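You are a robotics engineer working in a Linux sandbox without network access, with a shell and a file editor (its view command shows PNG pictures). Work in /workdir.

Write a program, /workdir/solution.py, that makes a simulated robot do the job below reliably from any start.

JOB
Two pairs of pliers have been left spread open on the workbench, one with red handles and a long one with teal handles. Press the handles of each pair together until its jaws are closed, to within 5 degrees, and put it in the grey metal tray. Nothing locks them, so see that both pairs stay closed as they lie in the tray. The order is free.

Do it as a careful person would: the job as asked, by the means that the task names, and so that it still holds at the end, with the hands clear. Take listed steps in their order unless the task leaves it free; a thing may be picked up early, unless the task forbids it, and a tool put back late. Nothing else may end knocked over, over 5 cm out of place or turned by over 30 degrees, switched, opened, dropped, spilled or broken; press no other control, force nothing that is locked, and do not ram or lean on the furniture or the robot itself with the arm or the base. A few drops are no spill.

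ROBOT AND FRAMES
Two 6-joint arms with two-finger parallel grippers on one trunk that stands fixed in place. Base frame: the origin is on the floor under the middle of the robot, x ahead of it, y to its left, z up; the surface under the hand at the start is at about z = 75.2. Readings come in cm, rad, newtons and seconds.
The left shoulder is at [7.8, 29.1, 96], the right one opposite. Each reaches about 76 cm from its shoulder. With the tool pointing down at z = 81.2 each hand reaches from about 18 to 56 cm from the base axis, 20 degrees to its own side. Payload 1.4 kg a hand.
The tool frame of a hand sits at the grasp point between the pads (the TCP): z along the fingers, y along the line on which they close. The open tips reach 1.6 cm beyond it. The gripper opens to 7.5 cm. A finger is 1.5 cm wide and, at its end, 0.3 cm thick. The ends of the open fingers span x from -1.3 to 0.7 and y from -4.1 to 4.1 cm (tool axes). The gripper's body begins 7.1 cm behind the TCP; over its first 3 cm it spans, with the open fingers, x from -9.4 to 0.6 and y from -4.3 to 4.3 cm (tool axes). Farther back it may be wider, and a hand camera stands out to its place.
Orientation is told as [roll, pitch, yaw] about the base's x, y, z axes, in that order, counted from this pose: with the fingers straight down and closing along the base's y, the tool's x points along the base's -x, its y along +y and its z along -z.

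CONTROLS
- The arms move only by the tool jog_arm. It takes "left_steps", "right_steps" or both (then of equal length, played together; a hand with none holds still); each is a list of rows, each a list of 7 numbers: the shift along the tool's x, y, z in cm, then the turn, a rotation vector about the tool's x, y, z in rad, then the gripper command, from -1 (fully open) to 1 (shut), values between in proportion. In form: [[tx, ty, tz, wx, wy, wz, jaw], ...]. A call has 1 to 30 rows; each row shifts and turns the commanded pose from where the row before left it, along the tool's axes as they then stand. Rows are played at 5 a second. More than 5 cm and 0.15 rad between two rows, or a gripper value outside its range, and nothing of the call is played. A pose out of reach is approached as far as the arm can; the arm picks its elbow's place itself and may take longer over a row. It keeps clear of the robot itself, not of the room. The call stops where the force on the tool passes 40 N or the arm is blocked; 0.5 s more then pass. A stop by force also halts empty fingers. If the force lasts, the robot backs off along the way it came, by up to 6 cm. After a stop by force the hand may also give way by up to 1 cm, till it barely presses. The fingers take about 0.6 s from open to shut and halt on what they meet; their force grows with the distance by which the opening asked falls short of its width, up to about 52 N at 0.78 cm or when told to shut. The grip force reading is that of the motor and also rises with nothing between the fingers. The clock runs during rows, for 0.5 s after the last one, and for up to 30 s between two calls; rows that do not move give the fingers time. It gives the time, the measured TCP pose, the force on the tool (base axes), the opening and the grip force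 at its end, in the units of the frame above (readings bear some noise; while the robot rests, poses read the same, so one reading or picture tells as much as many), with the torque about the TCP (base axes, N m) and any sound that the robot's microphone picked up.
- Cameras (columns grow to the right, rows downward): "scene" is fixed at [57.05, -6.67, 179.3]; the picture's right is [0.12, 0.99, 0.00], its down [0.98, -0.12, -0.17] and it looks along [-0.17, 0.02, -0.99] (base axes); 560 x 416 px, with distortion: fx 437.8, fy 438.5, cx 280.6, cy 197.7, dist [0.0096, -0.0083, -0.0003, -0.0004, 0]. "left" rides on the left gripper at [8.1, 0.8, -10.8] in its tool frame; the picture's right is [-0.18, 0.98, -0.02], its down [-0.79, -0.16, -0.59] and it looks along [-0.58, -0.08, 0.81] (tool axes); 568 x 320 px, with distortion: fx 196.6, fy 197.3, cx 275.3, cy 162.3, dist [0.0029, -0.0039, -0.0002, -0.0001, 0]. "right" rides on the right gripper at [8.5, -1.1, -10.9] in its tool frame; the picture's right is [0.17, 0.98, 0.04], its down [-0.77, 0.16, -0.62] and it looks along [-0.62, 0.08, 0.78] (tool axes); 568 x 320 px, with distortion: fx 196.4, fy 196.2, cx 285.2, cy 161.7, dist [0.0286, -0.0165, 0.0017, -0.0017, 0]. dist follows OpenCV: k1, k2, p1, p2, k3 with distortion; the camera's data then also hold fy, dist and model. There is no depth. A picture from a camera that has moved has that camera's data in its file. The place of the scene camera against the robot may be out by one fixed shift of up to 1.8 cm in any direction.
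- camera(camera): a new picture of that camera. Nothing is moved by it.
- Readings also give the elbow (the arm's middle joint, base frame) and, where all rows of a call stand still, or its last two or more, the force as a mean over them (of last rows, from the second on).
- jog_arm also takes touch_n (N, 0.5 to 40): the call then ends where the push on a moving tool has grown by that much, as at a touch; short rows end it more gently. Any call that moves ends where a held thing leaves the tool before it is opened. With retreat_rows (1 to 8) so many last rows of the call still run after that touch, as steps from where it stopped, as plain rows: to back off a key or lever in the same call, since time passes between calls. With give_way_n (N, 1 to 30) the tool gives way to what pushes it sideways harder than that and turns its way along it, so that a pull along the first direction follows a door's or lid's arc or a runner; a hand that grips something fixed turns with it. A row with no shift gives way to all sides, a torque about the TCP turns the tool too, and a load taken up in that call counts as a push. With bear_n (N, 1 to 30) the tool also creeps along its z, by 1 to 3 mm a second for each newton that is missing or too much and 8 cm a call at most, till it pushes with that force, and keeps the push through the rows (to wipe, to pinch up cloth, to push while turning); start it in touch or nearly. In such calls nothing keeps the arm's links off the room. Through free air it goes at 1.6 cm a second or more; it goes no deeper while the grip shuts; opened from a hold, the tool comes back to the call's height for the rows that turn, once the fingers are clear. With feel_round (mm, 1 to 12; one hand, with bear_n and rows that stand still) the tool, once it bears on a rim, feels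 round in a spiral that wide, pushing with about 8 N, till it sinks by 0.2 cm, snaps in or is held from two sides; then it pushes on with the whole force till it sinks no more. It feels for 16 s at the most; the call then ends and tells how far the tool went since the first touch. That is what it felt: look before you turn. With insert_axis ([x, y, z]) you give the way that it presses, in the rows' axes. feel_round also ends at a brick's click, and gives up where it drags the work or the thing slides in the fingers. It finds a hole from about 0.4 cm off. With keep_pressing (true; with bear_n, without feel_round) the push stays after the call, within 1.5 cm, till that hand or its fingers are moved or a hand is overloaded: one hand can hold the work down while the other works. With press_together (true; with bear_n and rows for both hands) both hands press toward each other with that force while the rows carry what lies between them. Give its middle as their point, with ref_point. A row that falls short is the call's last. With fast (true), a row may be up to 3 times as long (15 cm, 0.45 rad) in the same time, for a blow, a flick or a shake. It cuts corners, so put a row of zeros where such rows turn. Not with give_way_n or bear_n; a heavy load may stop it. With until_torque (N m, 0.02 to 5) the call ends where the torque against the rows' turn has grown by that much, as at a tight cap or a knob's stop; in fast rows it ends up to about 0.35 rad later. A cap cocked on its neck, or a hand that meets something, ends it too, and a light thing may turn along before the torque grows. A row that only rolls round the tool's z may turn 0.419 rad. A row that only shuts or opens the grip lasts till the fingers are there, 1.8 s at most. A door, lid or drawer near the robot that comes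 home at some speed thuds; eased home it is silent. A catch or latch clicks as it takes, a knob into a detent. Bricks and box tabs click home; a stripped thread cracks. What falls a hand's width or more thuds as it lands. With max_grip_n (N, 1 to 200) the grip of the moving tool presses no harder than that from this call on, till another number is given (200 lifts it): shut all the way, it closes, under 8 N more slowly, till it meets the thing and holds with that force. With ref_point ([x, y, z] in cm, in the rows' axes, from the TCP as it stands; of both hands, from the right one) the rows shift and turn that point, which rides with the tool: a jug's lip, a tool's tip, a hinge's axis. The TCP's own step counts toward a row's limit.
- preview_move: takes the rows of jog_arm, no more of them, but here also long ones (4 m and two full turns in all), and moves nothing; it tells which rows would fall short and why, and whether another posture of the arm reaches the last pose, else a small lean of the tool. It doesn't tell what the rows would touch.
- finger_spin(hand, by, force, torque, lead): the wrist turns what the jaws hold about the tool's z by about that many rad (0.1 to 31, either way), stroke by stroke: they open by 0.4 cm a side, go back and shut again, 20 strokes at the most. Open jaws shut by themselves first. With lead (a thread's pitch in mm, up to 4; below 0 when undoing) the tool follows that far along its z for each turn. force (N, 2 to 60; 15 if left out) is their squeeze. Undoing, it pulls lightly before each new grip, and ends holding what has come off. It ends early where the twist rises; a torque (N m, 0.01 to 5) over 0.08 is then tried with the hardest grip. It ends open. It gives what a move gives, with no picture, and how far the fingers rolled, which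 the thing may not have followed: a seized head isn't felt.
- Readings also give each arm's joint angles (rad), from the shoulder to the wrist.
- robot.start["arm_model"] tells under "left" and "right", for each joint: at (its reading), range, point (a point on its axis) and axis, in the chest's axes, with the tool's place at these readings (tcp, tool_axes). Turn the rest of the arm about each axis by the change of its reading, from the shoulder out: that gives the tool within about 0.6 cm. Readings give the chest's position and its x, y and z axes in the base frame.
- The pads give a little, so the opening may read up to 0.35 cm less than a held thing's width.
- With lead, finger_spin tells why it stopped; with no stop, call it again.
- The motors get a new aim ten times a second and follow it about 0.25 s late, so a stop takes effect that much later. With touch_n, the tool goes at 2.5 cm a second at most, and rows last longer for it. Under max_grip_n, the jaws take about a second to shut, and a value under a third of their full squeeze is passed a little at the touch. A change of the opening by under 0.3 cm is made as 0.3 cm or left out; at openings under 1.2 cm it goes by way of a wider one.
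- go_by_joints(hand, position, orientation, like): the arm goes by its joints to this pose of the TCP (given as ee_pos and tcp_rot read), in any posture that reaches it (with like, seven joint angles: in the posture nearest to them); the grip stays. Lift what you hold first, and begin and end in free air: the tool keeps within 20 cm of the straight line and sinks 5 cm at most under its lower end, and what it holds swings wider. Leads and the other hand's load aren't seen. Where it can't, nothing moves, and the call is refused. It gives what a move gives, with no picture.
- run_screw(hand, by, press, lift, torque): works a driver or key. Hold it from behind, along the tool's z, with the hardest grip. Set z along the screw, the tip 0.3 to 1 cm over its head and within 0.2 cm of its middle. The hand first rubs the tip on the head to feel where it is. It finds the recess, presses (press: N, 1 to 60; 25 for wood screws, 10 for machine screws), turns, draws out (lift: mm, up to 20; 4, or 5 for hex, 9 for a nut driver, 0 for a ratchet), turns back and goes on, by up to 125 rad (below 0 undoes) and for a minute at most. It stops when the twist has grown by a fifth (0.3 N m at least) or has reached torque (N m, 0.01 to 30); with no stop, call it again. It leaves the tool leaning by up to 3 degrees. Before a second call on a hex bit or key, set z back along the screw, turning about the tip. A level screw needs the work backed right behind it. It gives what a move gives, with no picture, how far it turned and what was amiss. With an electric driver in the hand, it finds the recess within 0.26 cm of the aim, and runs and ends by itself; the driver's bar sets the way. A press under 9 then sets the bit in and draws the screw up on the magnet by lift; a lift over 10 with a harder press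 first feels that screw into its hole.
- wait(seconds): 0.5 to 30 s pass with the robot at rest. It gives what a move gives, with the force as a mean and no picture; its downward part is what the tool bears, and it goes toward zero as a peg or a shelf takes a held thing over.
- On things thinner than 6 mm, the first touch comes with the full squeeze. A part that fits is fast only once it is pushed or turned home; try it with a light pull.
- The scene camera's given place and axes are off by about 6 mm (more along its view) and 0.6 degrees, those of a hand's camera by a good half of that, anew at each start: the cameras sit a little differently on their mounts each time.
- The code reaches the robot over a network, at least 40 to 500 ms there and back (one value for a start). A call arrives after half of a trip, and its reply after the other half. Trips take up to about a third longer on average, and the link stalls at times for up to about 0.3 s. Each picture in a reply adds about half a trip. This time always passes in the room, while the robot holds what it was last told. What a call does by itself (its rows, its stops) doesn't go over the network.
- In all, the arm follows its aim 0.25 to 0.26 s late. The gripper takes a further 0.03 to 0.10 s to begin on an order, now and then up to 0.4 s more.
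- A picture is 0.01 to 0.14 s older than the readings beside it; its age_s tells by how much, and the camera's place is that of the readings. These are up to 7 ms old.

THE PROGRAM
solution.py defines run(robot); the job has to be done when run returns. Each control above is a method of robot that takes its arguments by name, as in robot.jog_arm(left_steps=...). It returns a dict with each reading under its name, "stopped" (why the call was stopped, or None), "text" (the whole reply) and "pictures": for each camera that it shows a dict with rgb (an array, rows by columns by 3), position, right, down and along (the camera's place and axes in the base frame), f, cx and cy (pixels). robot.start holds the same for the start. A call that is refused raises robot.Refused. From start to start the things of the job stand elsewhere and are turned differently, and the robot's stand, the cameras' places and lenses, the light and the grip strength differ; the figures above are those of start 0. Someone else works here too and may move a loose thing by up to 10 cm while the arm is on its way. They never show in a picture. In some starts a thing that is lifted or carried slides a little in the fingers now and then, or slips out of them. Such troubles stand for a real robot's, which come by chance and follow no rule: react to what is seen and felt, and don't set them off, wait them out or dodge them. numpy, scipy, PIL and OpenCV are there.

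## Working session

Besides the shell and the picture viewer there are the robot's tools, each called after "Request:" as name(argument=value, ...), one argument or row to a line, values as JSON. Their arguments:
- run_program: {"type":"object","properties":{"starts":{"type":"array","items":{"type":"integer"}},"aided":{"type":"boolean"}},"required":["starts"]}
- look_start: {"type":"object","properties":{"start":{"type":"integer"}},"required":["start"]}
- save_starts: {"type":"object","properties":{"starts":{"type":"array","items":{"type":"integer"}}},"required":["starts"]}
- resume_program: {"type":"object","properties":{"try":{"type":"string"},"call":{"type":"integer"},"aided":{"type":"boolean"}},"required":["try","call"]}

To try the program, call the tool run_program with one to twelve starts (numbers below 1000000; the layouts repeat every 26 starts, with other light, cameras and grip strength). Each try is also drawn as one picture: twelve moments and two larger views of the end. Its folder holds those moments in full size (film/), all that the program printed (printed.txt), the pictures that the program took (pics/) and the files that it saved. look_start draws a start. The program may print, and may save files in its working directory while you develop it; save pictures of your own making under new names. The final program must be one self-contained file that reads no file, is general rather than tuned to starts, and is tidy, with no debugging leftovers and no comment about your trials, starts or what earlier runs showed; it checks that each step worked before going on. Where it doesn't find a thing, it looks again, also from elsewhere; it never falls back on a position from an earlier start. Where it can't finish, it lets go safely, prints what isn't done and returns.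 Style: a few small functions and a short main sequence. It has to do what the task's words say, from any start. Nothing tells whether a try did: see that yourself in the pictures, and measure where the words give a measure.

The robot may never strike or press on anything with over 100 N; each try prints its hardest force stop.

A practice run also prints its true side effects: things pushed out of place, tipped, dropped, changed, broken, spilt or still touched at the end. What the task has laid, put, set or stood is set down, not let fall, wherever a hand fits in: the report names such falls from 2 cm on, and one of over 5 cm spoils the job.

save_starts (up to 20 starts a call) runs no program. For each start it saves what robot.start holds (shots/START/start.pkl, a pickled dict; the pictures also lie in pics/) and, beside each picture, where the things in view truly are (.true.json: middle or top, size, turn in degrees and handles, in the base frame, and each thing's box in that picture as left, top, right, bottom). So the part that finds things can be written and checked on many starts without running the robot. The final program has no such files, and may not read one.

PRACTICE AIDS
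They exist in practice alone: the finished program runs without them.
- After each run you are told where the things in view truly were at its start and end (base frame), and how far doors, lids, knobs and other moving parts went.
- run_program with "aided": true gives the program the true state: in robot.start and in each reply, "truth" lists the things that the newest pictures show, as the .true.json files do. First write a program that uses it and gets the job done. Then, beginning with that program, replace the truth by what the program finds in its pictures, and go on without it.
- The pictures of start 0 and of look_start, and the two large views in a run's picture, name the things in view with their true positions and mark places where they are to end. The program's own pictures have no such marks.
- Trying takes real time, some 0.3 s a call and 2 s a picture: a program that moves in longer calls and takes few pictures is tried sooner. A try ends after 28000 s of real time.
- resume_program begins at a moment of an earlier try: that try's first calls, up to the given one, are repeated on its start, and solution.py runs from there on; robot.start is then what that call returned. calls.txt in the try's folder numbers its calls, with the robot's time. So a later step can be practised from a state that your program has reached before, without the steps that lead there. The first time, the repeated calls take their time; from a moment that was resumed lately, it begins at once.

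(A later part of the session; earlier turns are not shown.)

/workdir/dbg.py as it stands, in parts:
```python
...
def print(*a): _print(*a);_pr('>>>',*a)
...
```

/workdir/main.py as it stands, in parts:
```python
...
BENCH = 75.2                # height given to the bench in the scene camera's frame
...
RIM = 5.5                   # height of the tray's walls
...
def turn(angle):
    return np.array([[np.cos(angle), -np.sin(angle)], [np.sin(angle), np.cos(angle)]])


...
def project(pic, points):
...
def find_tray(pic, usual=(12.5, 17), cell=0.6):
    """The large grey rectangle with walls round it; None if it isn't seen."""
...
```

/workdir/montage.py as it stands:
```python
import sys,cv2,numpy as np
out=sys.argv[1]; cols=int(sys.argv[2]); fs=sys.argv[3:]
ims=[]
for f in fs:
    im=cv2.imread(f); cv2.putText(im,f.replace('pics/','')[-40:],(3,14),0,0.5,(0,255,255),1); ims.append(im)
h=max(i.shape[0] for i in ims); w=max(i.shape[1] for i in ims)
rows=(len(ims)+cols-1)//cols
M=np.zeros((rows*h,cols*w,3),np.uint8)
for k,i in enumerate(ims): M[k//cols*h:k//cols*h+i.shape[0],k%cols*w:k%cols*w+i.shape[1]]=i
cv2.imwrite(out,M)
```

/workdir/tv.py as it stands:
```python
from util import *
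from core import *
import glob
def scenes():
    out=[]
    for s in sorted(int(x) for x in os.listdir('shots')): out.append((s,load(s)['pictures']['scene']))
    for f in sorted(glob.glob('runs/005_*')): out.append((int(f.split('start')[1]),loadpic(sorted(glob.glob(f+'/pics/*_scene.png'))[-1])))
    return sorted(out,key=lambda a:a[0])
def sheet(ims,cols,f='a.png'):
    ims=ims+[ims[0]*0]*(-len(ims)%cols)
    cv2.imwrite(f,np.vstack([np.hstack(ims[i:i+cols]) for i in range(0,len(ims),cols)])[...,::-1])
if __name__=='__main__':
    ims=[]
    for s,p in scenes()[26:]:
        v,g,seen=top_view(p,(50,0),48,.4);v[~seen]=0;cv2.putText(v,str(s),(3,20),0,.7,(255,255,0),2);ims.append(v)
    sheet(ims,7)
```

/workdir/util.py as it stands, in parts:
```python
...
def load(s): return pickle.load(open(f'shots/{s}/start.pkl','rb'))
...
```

```bash
cd /workdir && sed -n 322,342p main.py && cat runs/007_start0/dbg.txt | cut -c1-230
```

```text
        self.gap = reply[self.name + "_finger_gap"]

    @property
    def place(self):
        return self.read_place + self.error[:3]

    @property
    def axes(self):
        return Rot.from_rotvec(self.error[3:]).as_matrix() @ self.read_axes

    @property
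    def pads(self):
        return self.place + self.axes @ [PAD, 0, TIP]

    @property
    def height(self):
        """Of the lower fingertip over the bench."""
        return self.pads[2] - (self.gap / 2 + 0.2) * abs(self.axes[2, 1]) - BENCH

    @property
    def holding(self):
2.6 right 10 pads [ 18.02 -49.84] h 23.14 eul [ 0.  -0.2  0.3] gap 7.51 0.2 F [-2.1, 3.7, -3.8]   
5.1 left 9 pads [17.84 49.59] h 22.89 eul [0.1 0.  0.5] gap 7.51 0.1 F [-1.6, -4.0, -3.1]   
   PIC scene ('comb', [35.3, 17.8, 75.8], 32.0, '') ('comb', [34.8, 13.1, 75.9], 92.0, 0) ('long', [33.0, -5.6, 75.8], 32.0, '') ('long', [32.9, -12.7, 75.9], 92.0, 0)
   find_tray (array([65.59, -8.8 ]), np.float64(-1.5), array([12.3, 17.8])) 0.4s
   find_pliers ('teal', array([ 33.94,  -7.1 , 107.57,  31.65]), 0.91) 2.0s
   find_pliers ('red', array([ 36.21,  16.12, 108.38,  31.91]), 0.73) 1.4s
   share_of_tray ('right', 'teal', 3, 32.8, array([ 68.3 , -12.37]), 268) 0.6s
   share_of_tray ('left', 'teal', 3, inf, None, None) 0.6s
13.8 right 14 pads [ 35.39 -10.56] h 8.49 eul [107.1  -0.1  -0. ] gap 7.51 0.1 F [-4.0, -4.3, 1.3]   
   PIC right ('comb', [35.3, 17.8, 75.8], 32.0, '') ('comb', [34.8, 13.1, 75.9], 92.0, 0) ('long', [33.0, -5.6, 75.8], 32.0, '') ('long', [32.9, -12.7, 75.9], 92.0, 0)
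   pose_error [ 0.82 -1.16 -0.01  1.53 -2.06 -2.48] 0.4s
   fit teal 0.86 [ 33.98  -7.12 107.65  32.02]
16.3 right 5 pads [ 35.4 -10. ] h 3.02 eul [107.7  -1.   -0.3] gap 7.51 0.1 F [0.2, -0.1, 2.8]   
   PIC right ('comb', [35.3, 17.8, 75.8], 32.0, '') ('comb', [34.8, 13.1, 75.9], 92.0, 0) ('long', [33.0, -5.6, 75.8], 32.0, '') ('long', [32.9, -12.7, 75.9], 92.0, 0)
   pose_error [ 0.83 -1.16  0.03  1.6  -2.3  -2.5 ] 0.4s
   fit teal 0.73 [ 33.96  -7.13 107.74  32.25]
18.1 right 2 pads [ 34.81 -10.24] h 2.13 eul [108.    0.2  -0.1] gap 7.51 0.1 F [-2.1, -2.5, 1.6]   
20.4 right 8 pads [ 34.76 -10.3 ] h -0.14 eul [108.    0.2   0.1] gap 7.48 0.1 F [-1.2, -0.1, 7.2] {'touch_n': 7}  
24.4 right 3 pads [ 34.92 -10.24] h -0.15 eul [107.9  -0.2   0. ] gap 3.86 14.6 F [-0.4, -1.4, 5.5] {'max_grip_n': 18}  
   PIC right ('comb', [35.3, 17.8, 75.8], 32.0, '') ('comb', [34.8, 13.1, 75.9], 92.0, 0) ('long', [32.8, -5.0, 75.8], -0.0, '') ('long', [34.3, -12.0, 75.9], 105.0, 0)
   pose_error [ 0.79 -1.11  0.07  1.49 -2.5  -2.4 ] 0.3s
   fit teal 0.7 [ 33.71  -6.53 104.81   0.08]
26.6 right 3 pads [36.32 -9.65] h -0.17 eul [108.3  -3.5   0.5] gap 7.45 0.0 F [0.3, -0.8, 4.6] {'max_grip_n': 200}  
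27.8 right 3 pads [ 34.32 -10.85] h 1.64 eul [108.3   1.4   1. ] gap 7.45 0.0 F [1.3, 0.4, -1.7]   
29.0 right 2 pads [ 35.81 -12.58] h 3.02 eul [104.7  -0.3  -0.5] gap 7.45 0.0 F [3.0, 3.8, -1.2]   
   PIC right ('comb', [35.3, 17.8, 75.8], 32.0, '') ('comb', [34.8, 13.1, 75.9], 92.0, 0) ('long', [32.8, -5.0, 75.8], 0.0, '') ('long', [34.3, -12.0, 75.9], 105.0, 0)
   pose_error [ 0.75 -1.03  0.03  1.31 -2.51 -2.18] 0.4s
   fit teal 0.85 [ 33.71  -6.53 105.03   0.06]
30.8 right 2 pads [ 35.41 -13.31] h 2.14 eul [105.   -0.1  -0.2] gap 7.45 0.0 F [2.0, 3.1, -0.4]   
33.0 right 8 pads [ 35.79 -13.14] h -0.18 eul [104.9  -1.2  -0.6] gap 7.45 0.1 F [0.1, 0.8, 4.6] {'touch_n': 7}  
37.0 right 3 pads [ 35.52 -13.28] h -0.14 eul [104.9  -0.5  -0.5] gap 3.59 14.5 F [-2.3, 0.5, 2.5] {'max_grip_n': 18}  
   PIC right ('comb', [35.3, 17.8, 75.8], 32.0, '') ('comb', [34.8, 13.1, 75.9], 92.0, 0) ('long', [32.6, -5.1, 75.8], -0.0, '') ('long', [34.2, -12.0, 75.9], 105.0, 0)
   pose_error [ 0.75 -1.05  0.08  1.37 -2.52 -2.21] 0.3s
   fit teal 0.89 [ 33.55  -6.6  104.86   0.11]
39.0 right 3 pads [ 35.52 -13.29] h -0.10 eul [104.9  -0.5  -0.6] gap 3.54 48.9 F [-0.2, 0.3, 2.7] {'max_grip_n': 200}  
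   share_of_tray ('right', 'teal', 3, 34.8, array([ 68.3 , -12.37]), 268) 0.5s
41.5 right 6 pads [ 34.92 -13.66] h 6.75 eul [104.9   1.3  -0.1] gap 3.54 49.7 F [0.2, 1.4, -6.1]   
42.6 right 2 pads [ 35.47 -13.19] h 8.38 eul [105.   -0.4  -0.9] gap 3.54 49.7 F [-1.2, -0.4, -5.6]   
51.8 right 40 pads [ 65.9  -12.53] h 10.05 eul [-75.3  29.8  -0.8] gap 0.0 40.0 F [-1.3, 0.1, 0.0]  stopped in row 7 (right hand): the held thing left the tool; the commanded pose is now the measured one 
>>> Looking again: the right hand was stopped in row 7 (right hand): the held thing left the tool; the commanded pose is now the measured one.
52.7 right 1 pads [ 64.55 -12.83] h 12.03 eul [-75.3  29.8  -0.8] gap 0.0 40.8 F [11.3, 2.6, 0.1]   
56.2 right 14 pads [ 18.57 -50.22] h 23.50 eul [-0.2  0.  -0.4] gap 7.51 0.0 F [3.6, -1.8, 0.6]   
   PIC scene ('comb', [35.3, 17.8, 75.8], 32.0, '') ('comb', [34.8, 13.1, 75.9], 92.0, 0) ('long', [68.9, -17.0, 76.1], 0.3, '') ('long', [65.9, -10.5, 76.2], -62.0, 0)
   find_tray (array([65.59, -8.8 ]), np.float64(-1.5), array([12.3, 17.8])) 0.4s
   find_pliers ('teal', array([ 69.82, -18.45, 297.97,   0.3 ]), 0.8) 1.4s
   find_pliers ('red', array([ 36.22,  16.12, 108.31,  31.69]), 0.73) 1.4s
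   share_of_tray ('left', 'red', 0, inf, None, None) 0.3s
   share_of_tray ('right', 'red', 3, 26.9, array([ 59.79, -16.35]), 288) 0.3s
63.1 left 11 pads [37.22 13.1 ] h 7.87 eul [-71.3   0.2  -0.2] gap 7.51 0.1 F [-3.0, 2.6, 0.1]   
   PIC left ('comb', [35.3, 17.8, 75.8], 32.0, '') ('comb', [34.8, 13.1, 75.9], 92.0, 0) ('long', [68.9, -17.0, 76.1], 0.3, '') ('long', [65.9, -10.5, 76.2], -62.0, 0)
   pose_error [ 0.63 -1.23  0.33  3.22 -0.28  0.32] 0.4s
   fit red 0.86 [ 36.24  15.96 108.49  31.5 ]
65.3 left 4 pads [37.6 12.5] h 3.31 eul [-71.8   0.3  -0.2] gap 7.51 0.0 F [3.6, -2.0, 0.9]   
   PIC left ('comb', [35.3, 17.8, 75.8], 32.0, '') ('comb', [34.8, 13.1, 75.9], 92.0, 0) ('long', [68.9, -17.0, 76.1], 0.3, '') ('long', [65.9, -10.5, 76.2], -62.0, 0)
   pose_error [ 0.58 -1.27  0.38  3.28 -0.13  0.12] 0.4s
   fit red 0.83 [ 36.28  15.88 108.41  32.2 ]
67.1 left 2 pads [37.12 12.87] h 2.06 eul [-71.9  -0.2   0.2] gap 7.51 0.1 F [-5.3, 2.8, 1.0]   
69.5 left 8 pads [37.1  12.84] h 0.27 eul [-72.   -0.5   0.5] gap 7.48 0.1 F [1.7, -1.8, 1.4] {'touch_n': 7} stopped in row 8 (left hand): the force on the tool changed by as much as was asked; the commanded pose now lies on the r
73.2 left 3 pads [37.   12.84] h 0.27 eul [-71.9  -0.7   0.4] gap 4.02 14.4 F [1.2, -1.6, 1.1] {'max_grip_n': 18}  
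   PIC left ('comb', [35.1, 18.4, 75.8], -0.0, '') ('comb', [36.1, 13.8, 75.9], 111.0, 0) ('long', [68.9, -17.0, 76.1], 0.3, '') ('long', [65.9, -10.5, 76.2], -62.0, 0)
   pose_error [ 0.63 -1.29  0.38  3.33 -0.01 -0.01] 0.3s
   fit red 0.79 [ 36.09  16.51 111.31  -0.78]
75.2 left 3 pads [37.04 12.81] h 0.27 eul [-72.   -0.7   0.5] gap 3.94 49.2 F [-0.1, -1.0, 0.9] {'max_grip_n': 200}  
   relay_spot (12.4, array([28.,  7.]), 110) 0.3s
76.6 left 2 pads [36.31 13.22] h 1.76 eul [-72.   -1.8   1.6] gap 3.94 48.7 F [-0.4, -0.7, -5.7]   
77.5 left 1 pads [37.12 12.81] h 3.10 eul [-72.1  -0.5   0.1] gap 3.94 48.9 F [4.4, -3.7, -5.6]   
79.4 left 6 pads [28.57  6.92] h 3.26 eul [-69.8  -0.    0. ] gap 3.94 48.8 F [4.9, -4.8, -5.1]   
82.5 left 11 pads [28.74  6.61] h 0.47 eul [-69.7   0.4  -1.2] gap 3.92 47.6 F [-0.5, -1.3, 0.0] {'touch_n': 7} stopped in row 11 (left hand): the force on the tool changed by as much as was asked; the commanded pose now lies on t
84.3 left 3 pads [28.79  6.64] h 0.45 eul [-69.7   0.8  -1.1] gap 4.32 0.1 F [1.4, 0.1, 0.0] {'max_grip_n': 200}  
85.9 left 3 pads [28.8   6.69] h 0.46 eul [-69.7   0.8  -0.9] gap 5.21 0.1 F [0.1, -0.1, -0.7] {'max_grip_n': 200}  
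87.8 left 6 pads [28.56  6.98] h 3.99 eul [-69.7   0.5  -0.2] gap 5.21 0.1 F [1.3, -0.5, -2.2]   
89.3 left 4 pads [28.49  6.86] h 12.99 eul [-69.8   0.5  -0.2] gap 5.21 0.0 F [0.1, 1.5, -3.0]   
92.4 left 11 pads [18.18 50.16] h 23.18 eul [-0.  -0.2 -0.4] gap 7.51 0.1 F [-2.6, -3.2, -3.1]   
   PIC scene ('comb', [27.1, 12.5, 75.8], 0.0, '') ('comb', [28.1, 7.9, 75.9], 113.0, 0) ('long', [68.9, -17.0, 76.1], 0.3, '') ('long', [65.9, -10.5, 76.2], -62.0, 0)
   find_tray (array([65.59, -8.8 ]), np.float64(-1.5), array([12.3, 17.8])) 0.4s
   find_pliers ('teal', array([ 69.78, -18.37, 298.  ,   0.25]), 0.79) 1.4s
   find_pliers ('red', array([ 28.  ,  10.78, 112.76,  -0.89]), 0.82) 1.3s
   share_of_tray ('right', 'red', 3, 26.9, array([ 59.79, -16.35]), 288) 0.3s
   share_of_tray ('left', 'red', 3, inf, None, None) 0.3s
   share_of_tray ('left', 'red', 0, inf, None, None) 0.3s
   share_of_tray ('right', 'red', 3, 26.9, array([ 59.79, -16.35]), 288) 0.3s
100.8 right 16 pads [29.37  7.36] h 8.34 eul [112.3  -0.6  -0.3] gap 7.51 0.2 F [-3.8, -6.9, 0.5]   
   PIC right ('comb', [27.1, 12.5, 75.8], 0.0, '') ('comb', [28.1, 7.9, 75.9], 113.0, 0) ('long', [68.9, -17.0, 76.1], 0.3, '') ('long', [65.9, -10.5, 76.2], -62.0, 0)
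   pose_error [ 0.64 -1.01 -0.25  1.88 -1.92 -2.58] 0.4s
   fit red 0.94 [ 28.03  10.72 112.62  -0.64]
103.0 right 4 pads [29.42  7.59] h 3.15 eul [113.    0.1  -0.1] gap 7.51 0.0 F [0.6, -0.2, 0.7]   
   PIC right ('comb', [27.1, 12.5, 75.8], 0.0, '') ('comb', [28.1, 7.9, 75.9], 113.0, 0) ('long', [68.9, -17.0, 76.1], 0.3, '') ('long', [65.9, -10.5, 76.2], -62.0, 0)
   pose_error [ 0.65 -1.08 -0.21  1.91 -1.79 -2.57] 0.3s
   fit red 0.94 [ 28.03  10.74 112.55  -0.59]
104.7 right 2 pads [29.48  7.17] h 1.99 eul [112.7   0.1  -0.3] gap 7.51 0.1 F [-0.3, 1.3, 1.5]   
107.2 right 8 pads [29.52  7.22] h -0.14 eul [112.7  -0.1  -0.5] gap 7.51 0.0 F [-0.2, 0.1, 0.1] {'touch_n': 7} stopped in row 8 (right hand): the force on the tool changed by as much as was asked; the commanded pose now lies on t
111.0 right 3 pads [29.58  7.3 ] h -0.17 eul [112.9  -0.4  -0.5] gap 3.94 14.7 F [1.2, 4.0, 0.7] {'max_grip_n': 18}  
   PIC right ('comb', [27.0, 12.5, 75.8], -0.0, '') ('comb', [28.0, 7.8, 75.9], 113.0, 0) ('long', [68.9, -17.0, 76.1], 0.3, '') ('long', [65.9, -10.5, 76.2], -62.0, 0)
   pose_error [ 0.58 -1.05 -0.22  1.91 -1.82 -2.42] 0.3s
   fit red 0.95 [ 27.94  10.72 112.42  -0.57]
112.9 right 3 pads [29.52  7.32] h -0.19 eul [113.1  -0.4  -0.5] gap 3.89 49.2 F [1.5, 3.5, 1.1] {'max_grip_n': 200}  
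   share_of_tray ('right', 'red', 3, 26.9, array([ 59.79, -16.35]), 288) 0.3s
115.1 right 6 pads [29.21  6.89] h 6.61 eul [112.9   1.7   0.4] gap 3.89 49.4 F [-1.8, -1.3, -5.8]   
116.2 right 2 pads [29.31  7.38] h 8.62 eul [113.1  -0.2  -0.9] gap 3.89 49.7 F [5.3, 9.8, -2.8]   
124.7 right 35 pads [ 59.43 -16.33] h 9.54 eul [-71.1  13.8   0.2] gap 3.86 47.7 F [-4.1, -0.2, -3.6]   
125.6 right 1 pads [ 59.79 -16.36] h 8.52 eul [-71.5  13.6   0.3] gap 3.86 48.7 F [-11.3, -1.8, -2.7]   
   PIC scene ('comb', [60.2, -18.6, 84.7], -0.0, '') ('comb', [59.4, -13.9, 85.1], -71.0, 14) ('long', [68.9, -17.0, 76.1], 0.3, '') ('long', [65.9, -10.5, 76.2], -62.0, 0)
   tray_unmoved True 0.0s
   PIC right ('comb', [60.2, -18.6, 84.7], -0.0, '') ('comb', [59.4, -13.9, 85.1], -71.0, 14) ('long', [68.9, -17.0, 76.1], 0.3, '') ('long', [65.9, -10.5, 76.2], -62.0, 0)
   pose_error [ 0.56 -1.23 -0.11 -0.18 -1.65 -2.07] 0.3s
127.4 right 1 pads [ 59.71 -16.52] h 6.28 eul [-71.5  13.2  -0.7] gap 3.86 47.6 F [4.4, 1.5, -2.2]   
128.5 right 1 pads [ 59.64 -16.34] h 6.15 eul [-71.7  13.5   0.3] gap 3.86 48.4 F [-3.0, -1.1, -4.5]   
129.4 right 1 pads [ 59.65 -16.4 ] h 6.75 eul [-71.7  14.    0.2] gap 3.86 48.3 F [2.5, 1.5, -4.5]   
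130.7 right 3 pads [ 60.44 -16.14] h 4.07 eul [-71.5  15.9  -0.2] gap 3.86 48.7 F [-0.7, -0.2, -0.6]   
131.8 right 2 pads [ 59.62 -16.25] h 1.85 eul [-71.6  14.1   0.1] gap 3.86 48.2 F [-11.1, -2.6, -1.3]   
133.1 right 7 pads [ 59.13 -16.68] h 1.14 eul [-71.6  12.5  -0.4] gap 3.86 48.1 F [-1.0, -0.3, -0.9] {'touch_n': 7} stopped in row 3 (right hand): the force on the tool changed by as much as was asked; the commanded pose now lies 
134.2 right 6 pads [ 58.7  -17.03] h 0.42 eul [-71.7  11.2  -1. ] gap 3.86 48.4 F [-6.3, -1.2, -2.0] {'touch_n': 7} stopped in row 2 (right hand): the force on the tool changed by as much as was asked; the commanded pose now lies 
135.7 right 3 pads [ 58.91 -16.96] h 0.38 eul [-71.6  11.7  -1.1] gap 4.27 0.2 F [1.4, -0.4, -1.8] {'max_grip_n': 200}  
137.2 right 3 pads [ 58.88 -16.87] h 0.37 eul [-71.7  11.8  -0.8] gap 5.16 0.1 F [2.7, 0.2, -0.7] {'max_grip_n': 200}  
139.2 right 6 pads [ 58.16 -17.08] h 4.01 eul [-71.9  11.9  -0.7] gap 5.16 0.1 F [1.9, 1.0, -2.4]   
140.4 right 3 pads [ 56.26 -17.58] h 12.46 eul [-71.7  11.6  -0.6] gap 5.16 0.1 F [6.2, 1.7, 0.0]   
143.6 right 12 pads [ 18.66 -50.14] h 23.26 eul [-0.   0.7 -1.1] gap 7.45 0.1 F [0.1, 2.6, -1.5]   
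   PIC scene ('comb', [59.3, -19.0, 76.1], -0.0, '') ('comb', [58.6, -14.4, 76.2], -73.0, 0) ('long', [68.9, -17.0, 76.1], 0.3, '') ('long', [65.9, -10.5, 76.2], -62.0, 0)
   find_tray (array([65.59, -8.78]), np.float64(-1.5), array([12.3, 17.8])) 0.4s
   find_pliers ('teal', array([ 69.77, -18.39, 297.91,   0.2 ]), 0.8) 1.7s
   find_pliers ('red', array([ 60.08, -20.27, 287.76,  -0.61]), 0.91) 1.3s
>>> Both pairs of pliers lie closed in the tray.
```

View /workdir/start0/pics/000_scene.png

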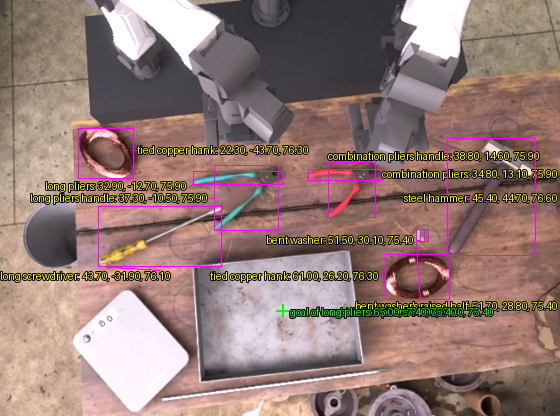

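```bash
cd /workdir && ls runs/007_start0 runs/007_start0/film runs/007_start0/pics && cat shots/0/pics/000_scene.true.json | head -c 3000; python3 -c "
from util import *
d=load(0);print(d['arm_model']['right']);print(d.keys())"
```

```text
runs/007_start0:
calls.txt
dbg.txt
film
film.png
pics
printed.txt
solution.py

runs/007_start0/film:
00_0s.png
01_5s.png
02_27s.png
03_39s.png
04_56s.png
05_63s.png
06_82s.png
07_93s.png
08_107s.png
09_123s.png
10_140s.png
11_144s.png

runs/007_start0/pics:
000_left.json
000_left.png
000_right.json
000_right.png
000_scene.json
000_scene.png
004_scene.json
004_scene.png
007_right.json
007_right.png
009_right.json
009_right.png
014_right.json
014_right.png
019_right.json
019_right.png
024_right.json
024_right.png
035_scene.json
035_scene.png
038_left.json
038_left.png
040_left.json
040_left.png
045_left.json
045_left.png
059_scene.json
059_scene.png
062_right.json
062_right.png
064_right.json
064_right.png
069_right.json
069_right.png
078_scene.json
078_scene.png
079_right.json
079_right.png
094_scene.json
094_scene.png
{"time_s": 0.0, "things": [{"name": "combination pliers handle", "centre": [38.8, 14.6, 75.9], "moves": "turns", "axis": [0.0, 0.0, 1.0], "pivot": [35.3, 17.8, 75.8], "now": 32.0, "shut_open": [0.0, 32.0], "box": [328, 162, 375, 217]}, {"name": "combination pliers", "centre": [34.8, 13.1, 75.9], "size": [17.8, 4.2, 1.4], "yaw": 92.0, "tilt": 0, "foot_top_z": [75.2, 76.6], "box": [308, 169, 381, 180]}, {"name": "copper scrap tray", "top": [65.0, -7.4, 75.4], "size": [33.8, 23.2], "yaw": 88.0}, {"name": "long pliers handle", "centre": [37.3, -10.5, 75.9], "moves": "turns", "axis": [0.0, 0.0, 1.0], "pivot": [33.0, -5.6, 75.8], "now": 32.0, "shut_open": [0.0, 32.0], "box": [214, 165, 278, 230]}, {"name": "long pliers", "centre":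 [32.9, -12.7, 75.9], "size": [21.2, 3.9, 1.4], "yaw": 92.0, "tilt": 0, "foot_top_z": [75.2, 76.6], "box": [193, 171, 282, 184]}, {"name": "bent washer's raised half", "centre": [51.7, 28.8, 75.4], "moves": "turns", "axis": [-0.99, -0.13, 0.0], "pivot": [51.6, 29.4, 75.6], "now": 0.0, "shut_open": [0.0, 30.0], "box": [416, 229, 424, 241]}, {"name": "bent washer", "centre": [51.5, 30.1, 75.4], "size": [1.4, 3.0, 0.4], "yaw": 98.0, "tilt": 0, "foot_top_z": [75.2, 75.6], "box": [420, 229, 428, 241]}, {"name": "tied copper hank", "centre": [61.0, 26.2, 76.3], "size": [15.0, 9.8, 2.2], "yaw": 95.0, "tilt": 0, "foot_top_z": [75.2, 77.4], "box": [385, 254, 449, 299]}, {"name": "tied copper hank", "centre": [22.3, -43.7, 76.3], "size": [15.0, 9.8, 2.2], "yaw": 43.0, "tilt": 180, "foot_top_z": [75.2, 77.4], "box": [78, 128, 133, 178]}, {"name": "steel hammer", "centre": [45.4, 44.7, 76.6], "size": [29.6, 12.7, 3.7], "yaw": 139.0, "tilt": 2, "foot_top_z": [74.3, 78.9], "box": [447, 138, 535, 255]}, {"name": "long screwdriver", "centre": [43.7, -31.9, 76.1], "size": [29.9, 2.6, 2.6], "yaw": 108.0, "tilt": 2, "foot_top_z": [74.2, 78.0], "box": [98, 206, 221, 266]}]}{'at': [0.70756, 0.17383, 0.0, 1.48423, 1.48318, 1.57533, 0.70494], 'range': [[-2.58309, 3.01942], [-1.53589, 2.05949], [0.0, 0.0], [0.03491, 3.05433], [-1.53589, 1.53589], [0.03491, 3.10669], [-2.05949, 2.05949]], 'point': [[6.0, -30.0, -4.09], [7.52, -28.7, 0.0], [7.52, -28.7, 0.0], [10.99, -25.73, 26.0], [29.93, -9.53, 29.84], [32.94, -6.96, 22.44], [29.95, -9.54, 18.91]], 'axis': [[0.0, 0.0, 1.0], [-0.65, 0.76, 0.0], [0.0, 0.0, 0.0], [-0.65, 0.76, 0.0], [-0.65, 0.76, 0.0], [-0.76, -0.65, -0.0003], [0.0031, -0.0032, -1.0]], 'slides': [False, False, False, False, False, False, False], 'tcp': [25.59, -9.59, 5.8], 'tool_axes':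 [[-1.0, -0.0026, -0.0031], [-0.0026, 1.0, -0.0032], [0.0031, -0.0032, -1.0]]}
dict_keys(['stopped', 'text', 't', 'left_ee_pos', 'left_tcp_rot', 'left_contact_force', 'left_moment', 'left_finger_gap', 'left_gripper_force', 'left_joint angles', 'left_elbow', 'right_ee_pos', 'right_tcp_rot', 'right_contact_force', 'right_moment', 'right_finger_gap', 'right_gripper_force', 'right_joint angles', 'right_elbow', 'chest position', 'chest axes', 'pictures', 'arm_model'])
```

```bash
cd /workdir && python3 montage.py a.png 2 runs/007_start0/film/03_39s.png runs/007_start0/film/09_123s.png runs/007_start0/film/10_140s.png runs/007_start0/film/06_82s.png && python3 montage.py b.png 2 runs/007_start0/pics/024_right.png runs/007_start0/pics/079_right.png runs/007_start0/pics/019_right.png runs/007_start0/pics/045_left.png; sed -n 25,36p runs/007_start0/calls.txt | cut -c1-250; grep -n "left the tool" runs/*/calls.txt | cut -c1-200
```

```text
25 52.7 s jog_arm
26 56.2 s jog_arm
27 56.4 s camera
28 63.1 s jog_arm
29 63.3 s camera
30 65.3 s jog_arm
31 65.5 s camera
32 67.1 s jog_arm
33 69.5 s jog_arm
34 73.2 s jog_arm
35 73.3 s camera
36 75.2 s jog_arm
```

View /workdir/a.png

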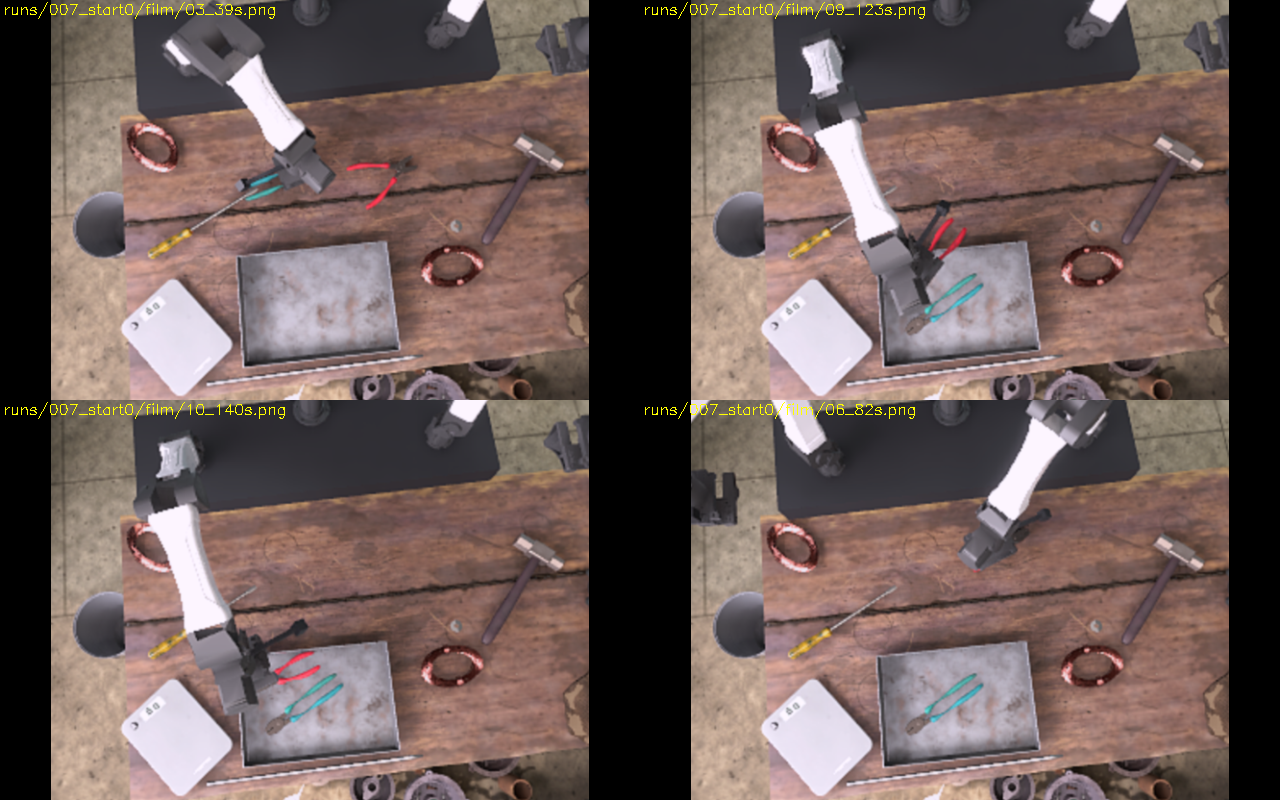

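View /workdir/b.png

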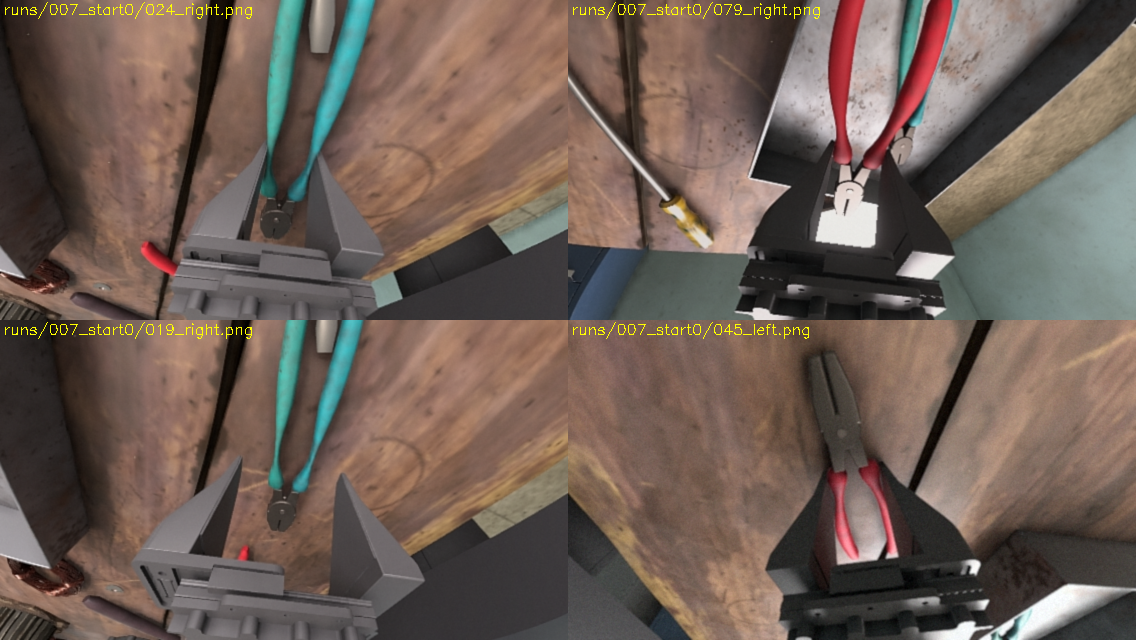

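```bash
cd /workdir && nproc && cat > t2.py <<'E'
from tv import scenes,sheet
from util import truth
from main import *
import main,sys
np.set_printoptions(precision=1,suppress=True,linewidth=200)
ims=[]
for s,p in scenes():
    t=find_tray(p)
    im=p['rgb'].copy()
    if t:
        for h,col in((0,(0,255,0)),(RIM,(255,255,0))):
            c=t.centre+(np.array([[1,1],[1,-1],[-1,-1],[-1,1]])*t.half)@turn(t.angle).T
            uv=project(p,np.c_[c,np.full(4,BENCH+h)])
            for q in uv: cv2.circle(im,tuple(int(round(a)) for a in q),2,col,-1)
    im=cv2.resize(im[150:,60:460],None,fx=.6,fy=.6,interpolation=cv2.INTER_AREA)
    cv2.putText(im,str(s),(3,20),0,.7,(255,255,0),2);ims.append(im)
sheet(ims,7)
E
time python3 t2.py
```

```text
2
real	0m20.943s
user	0m20.844s
sys	0m0.128s
```

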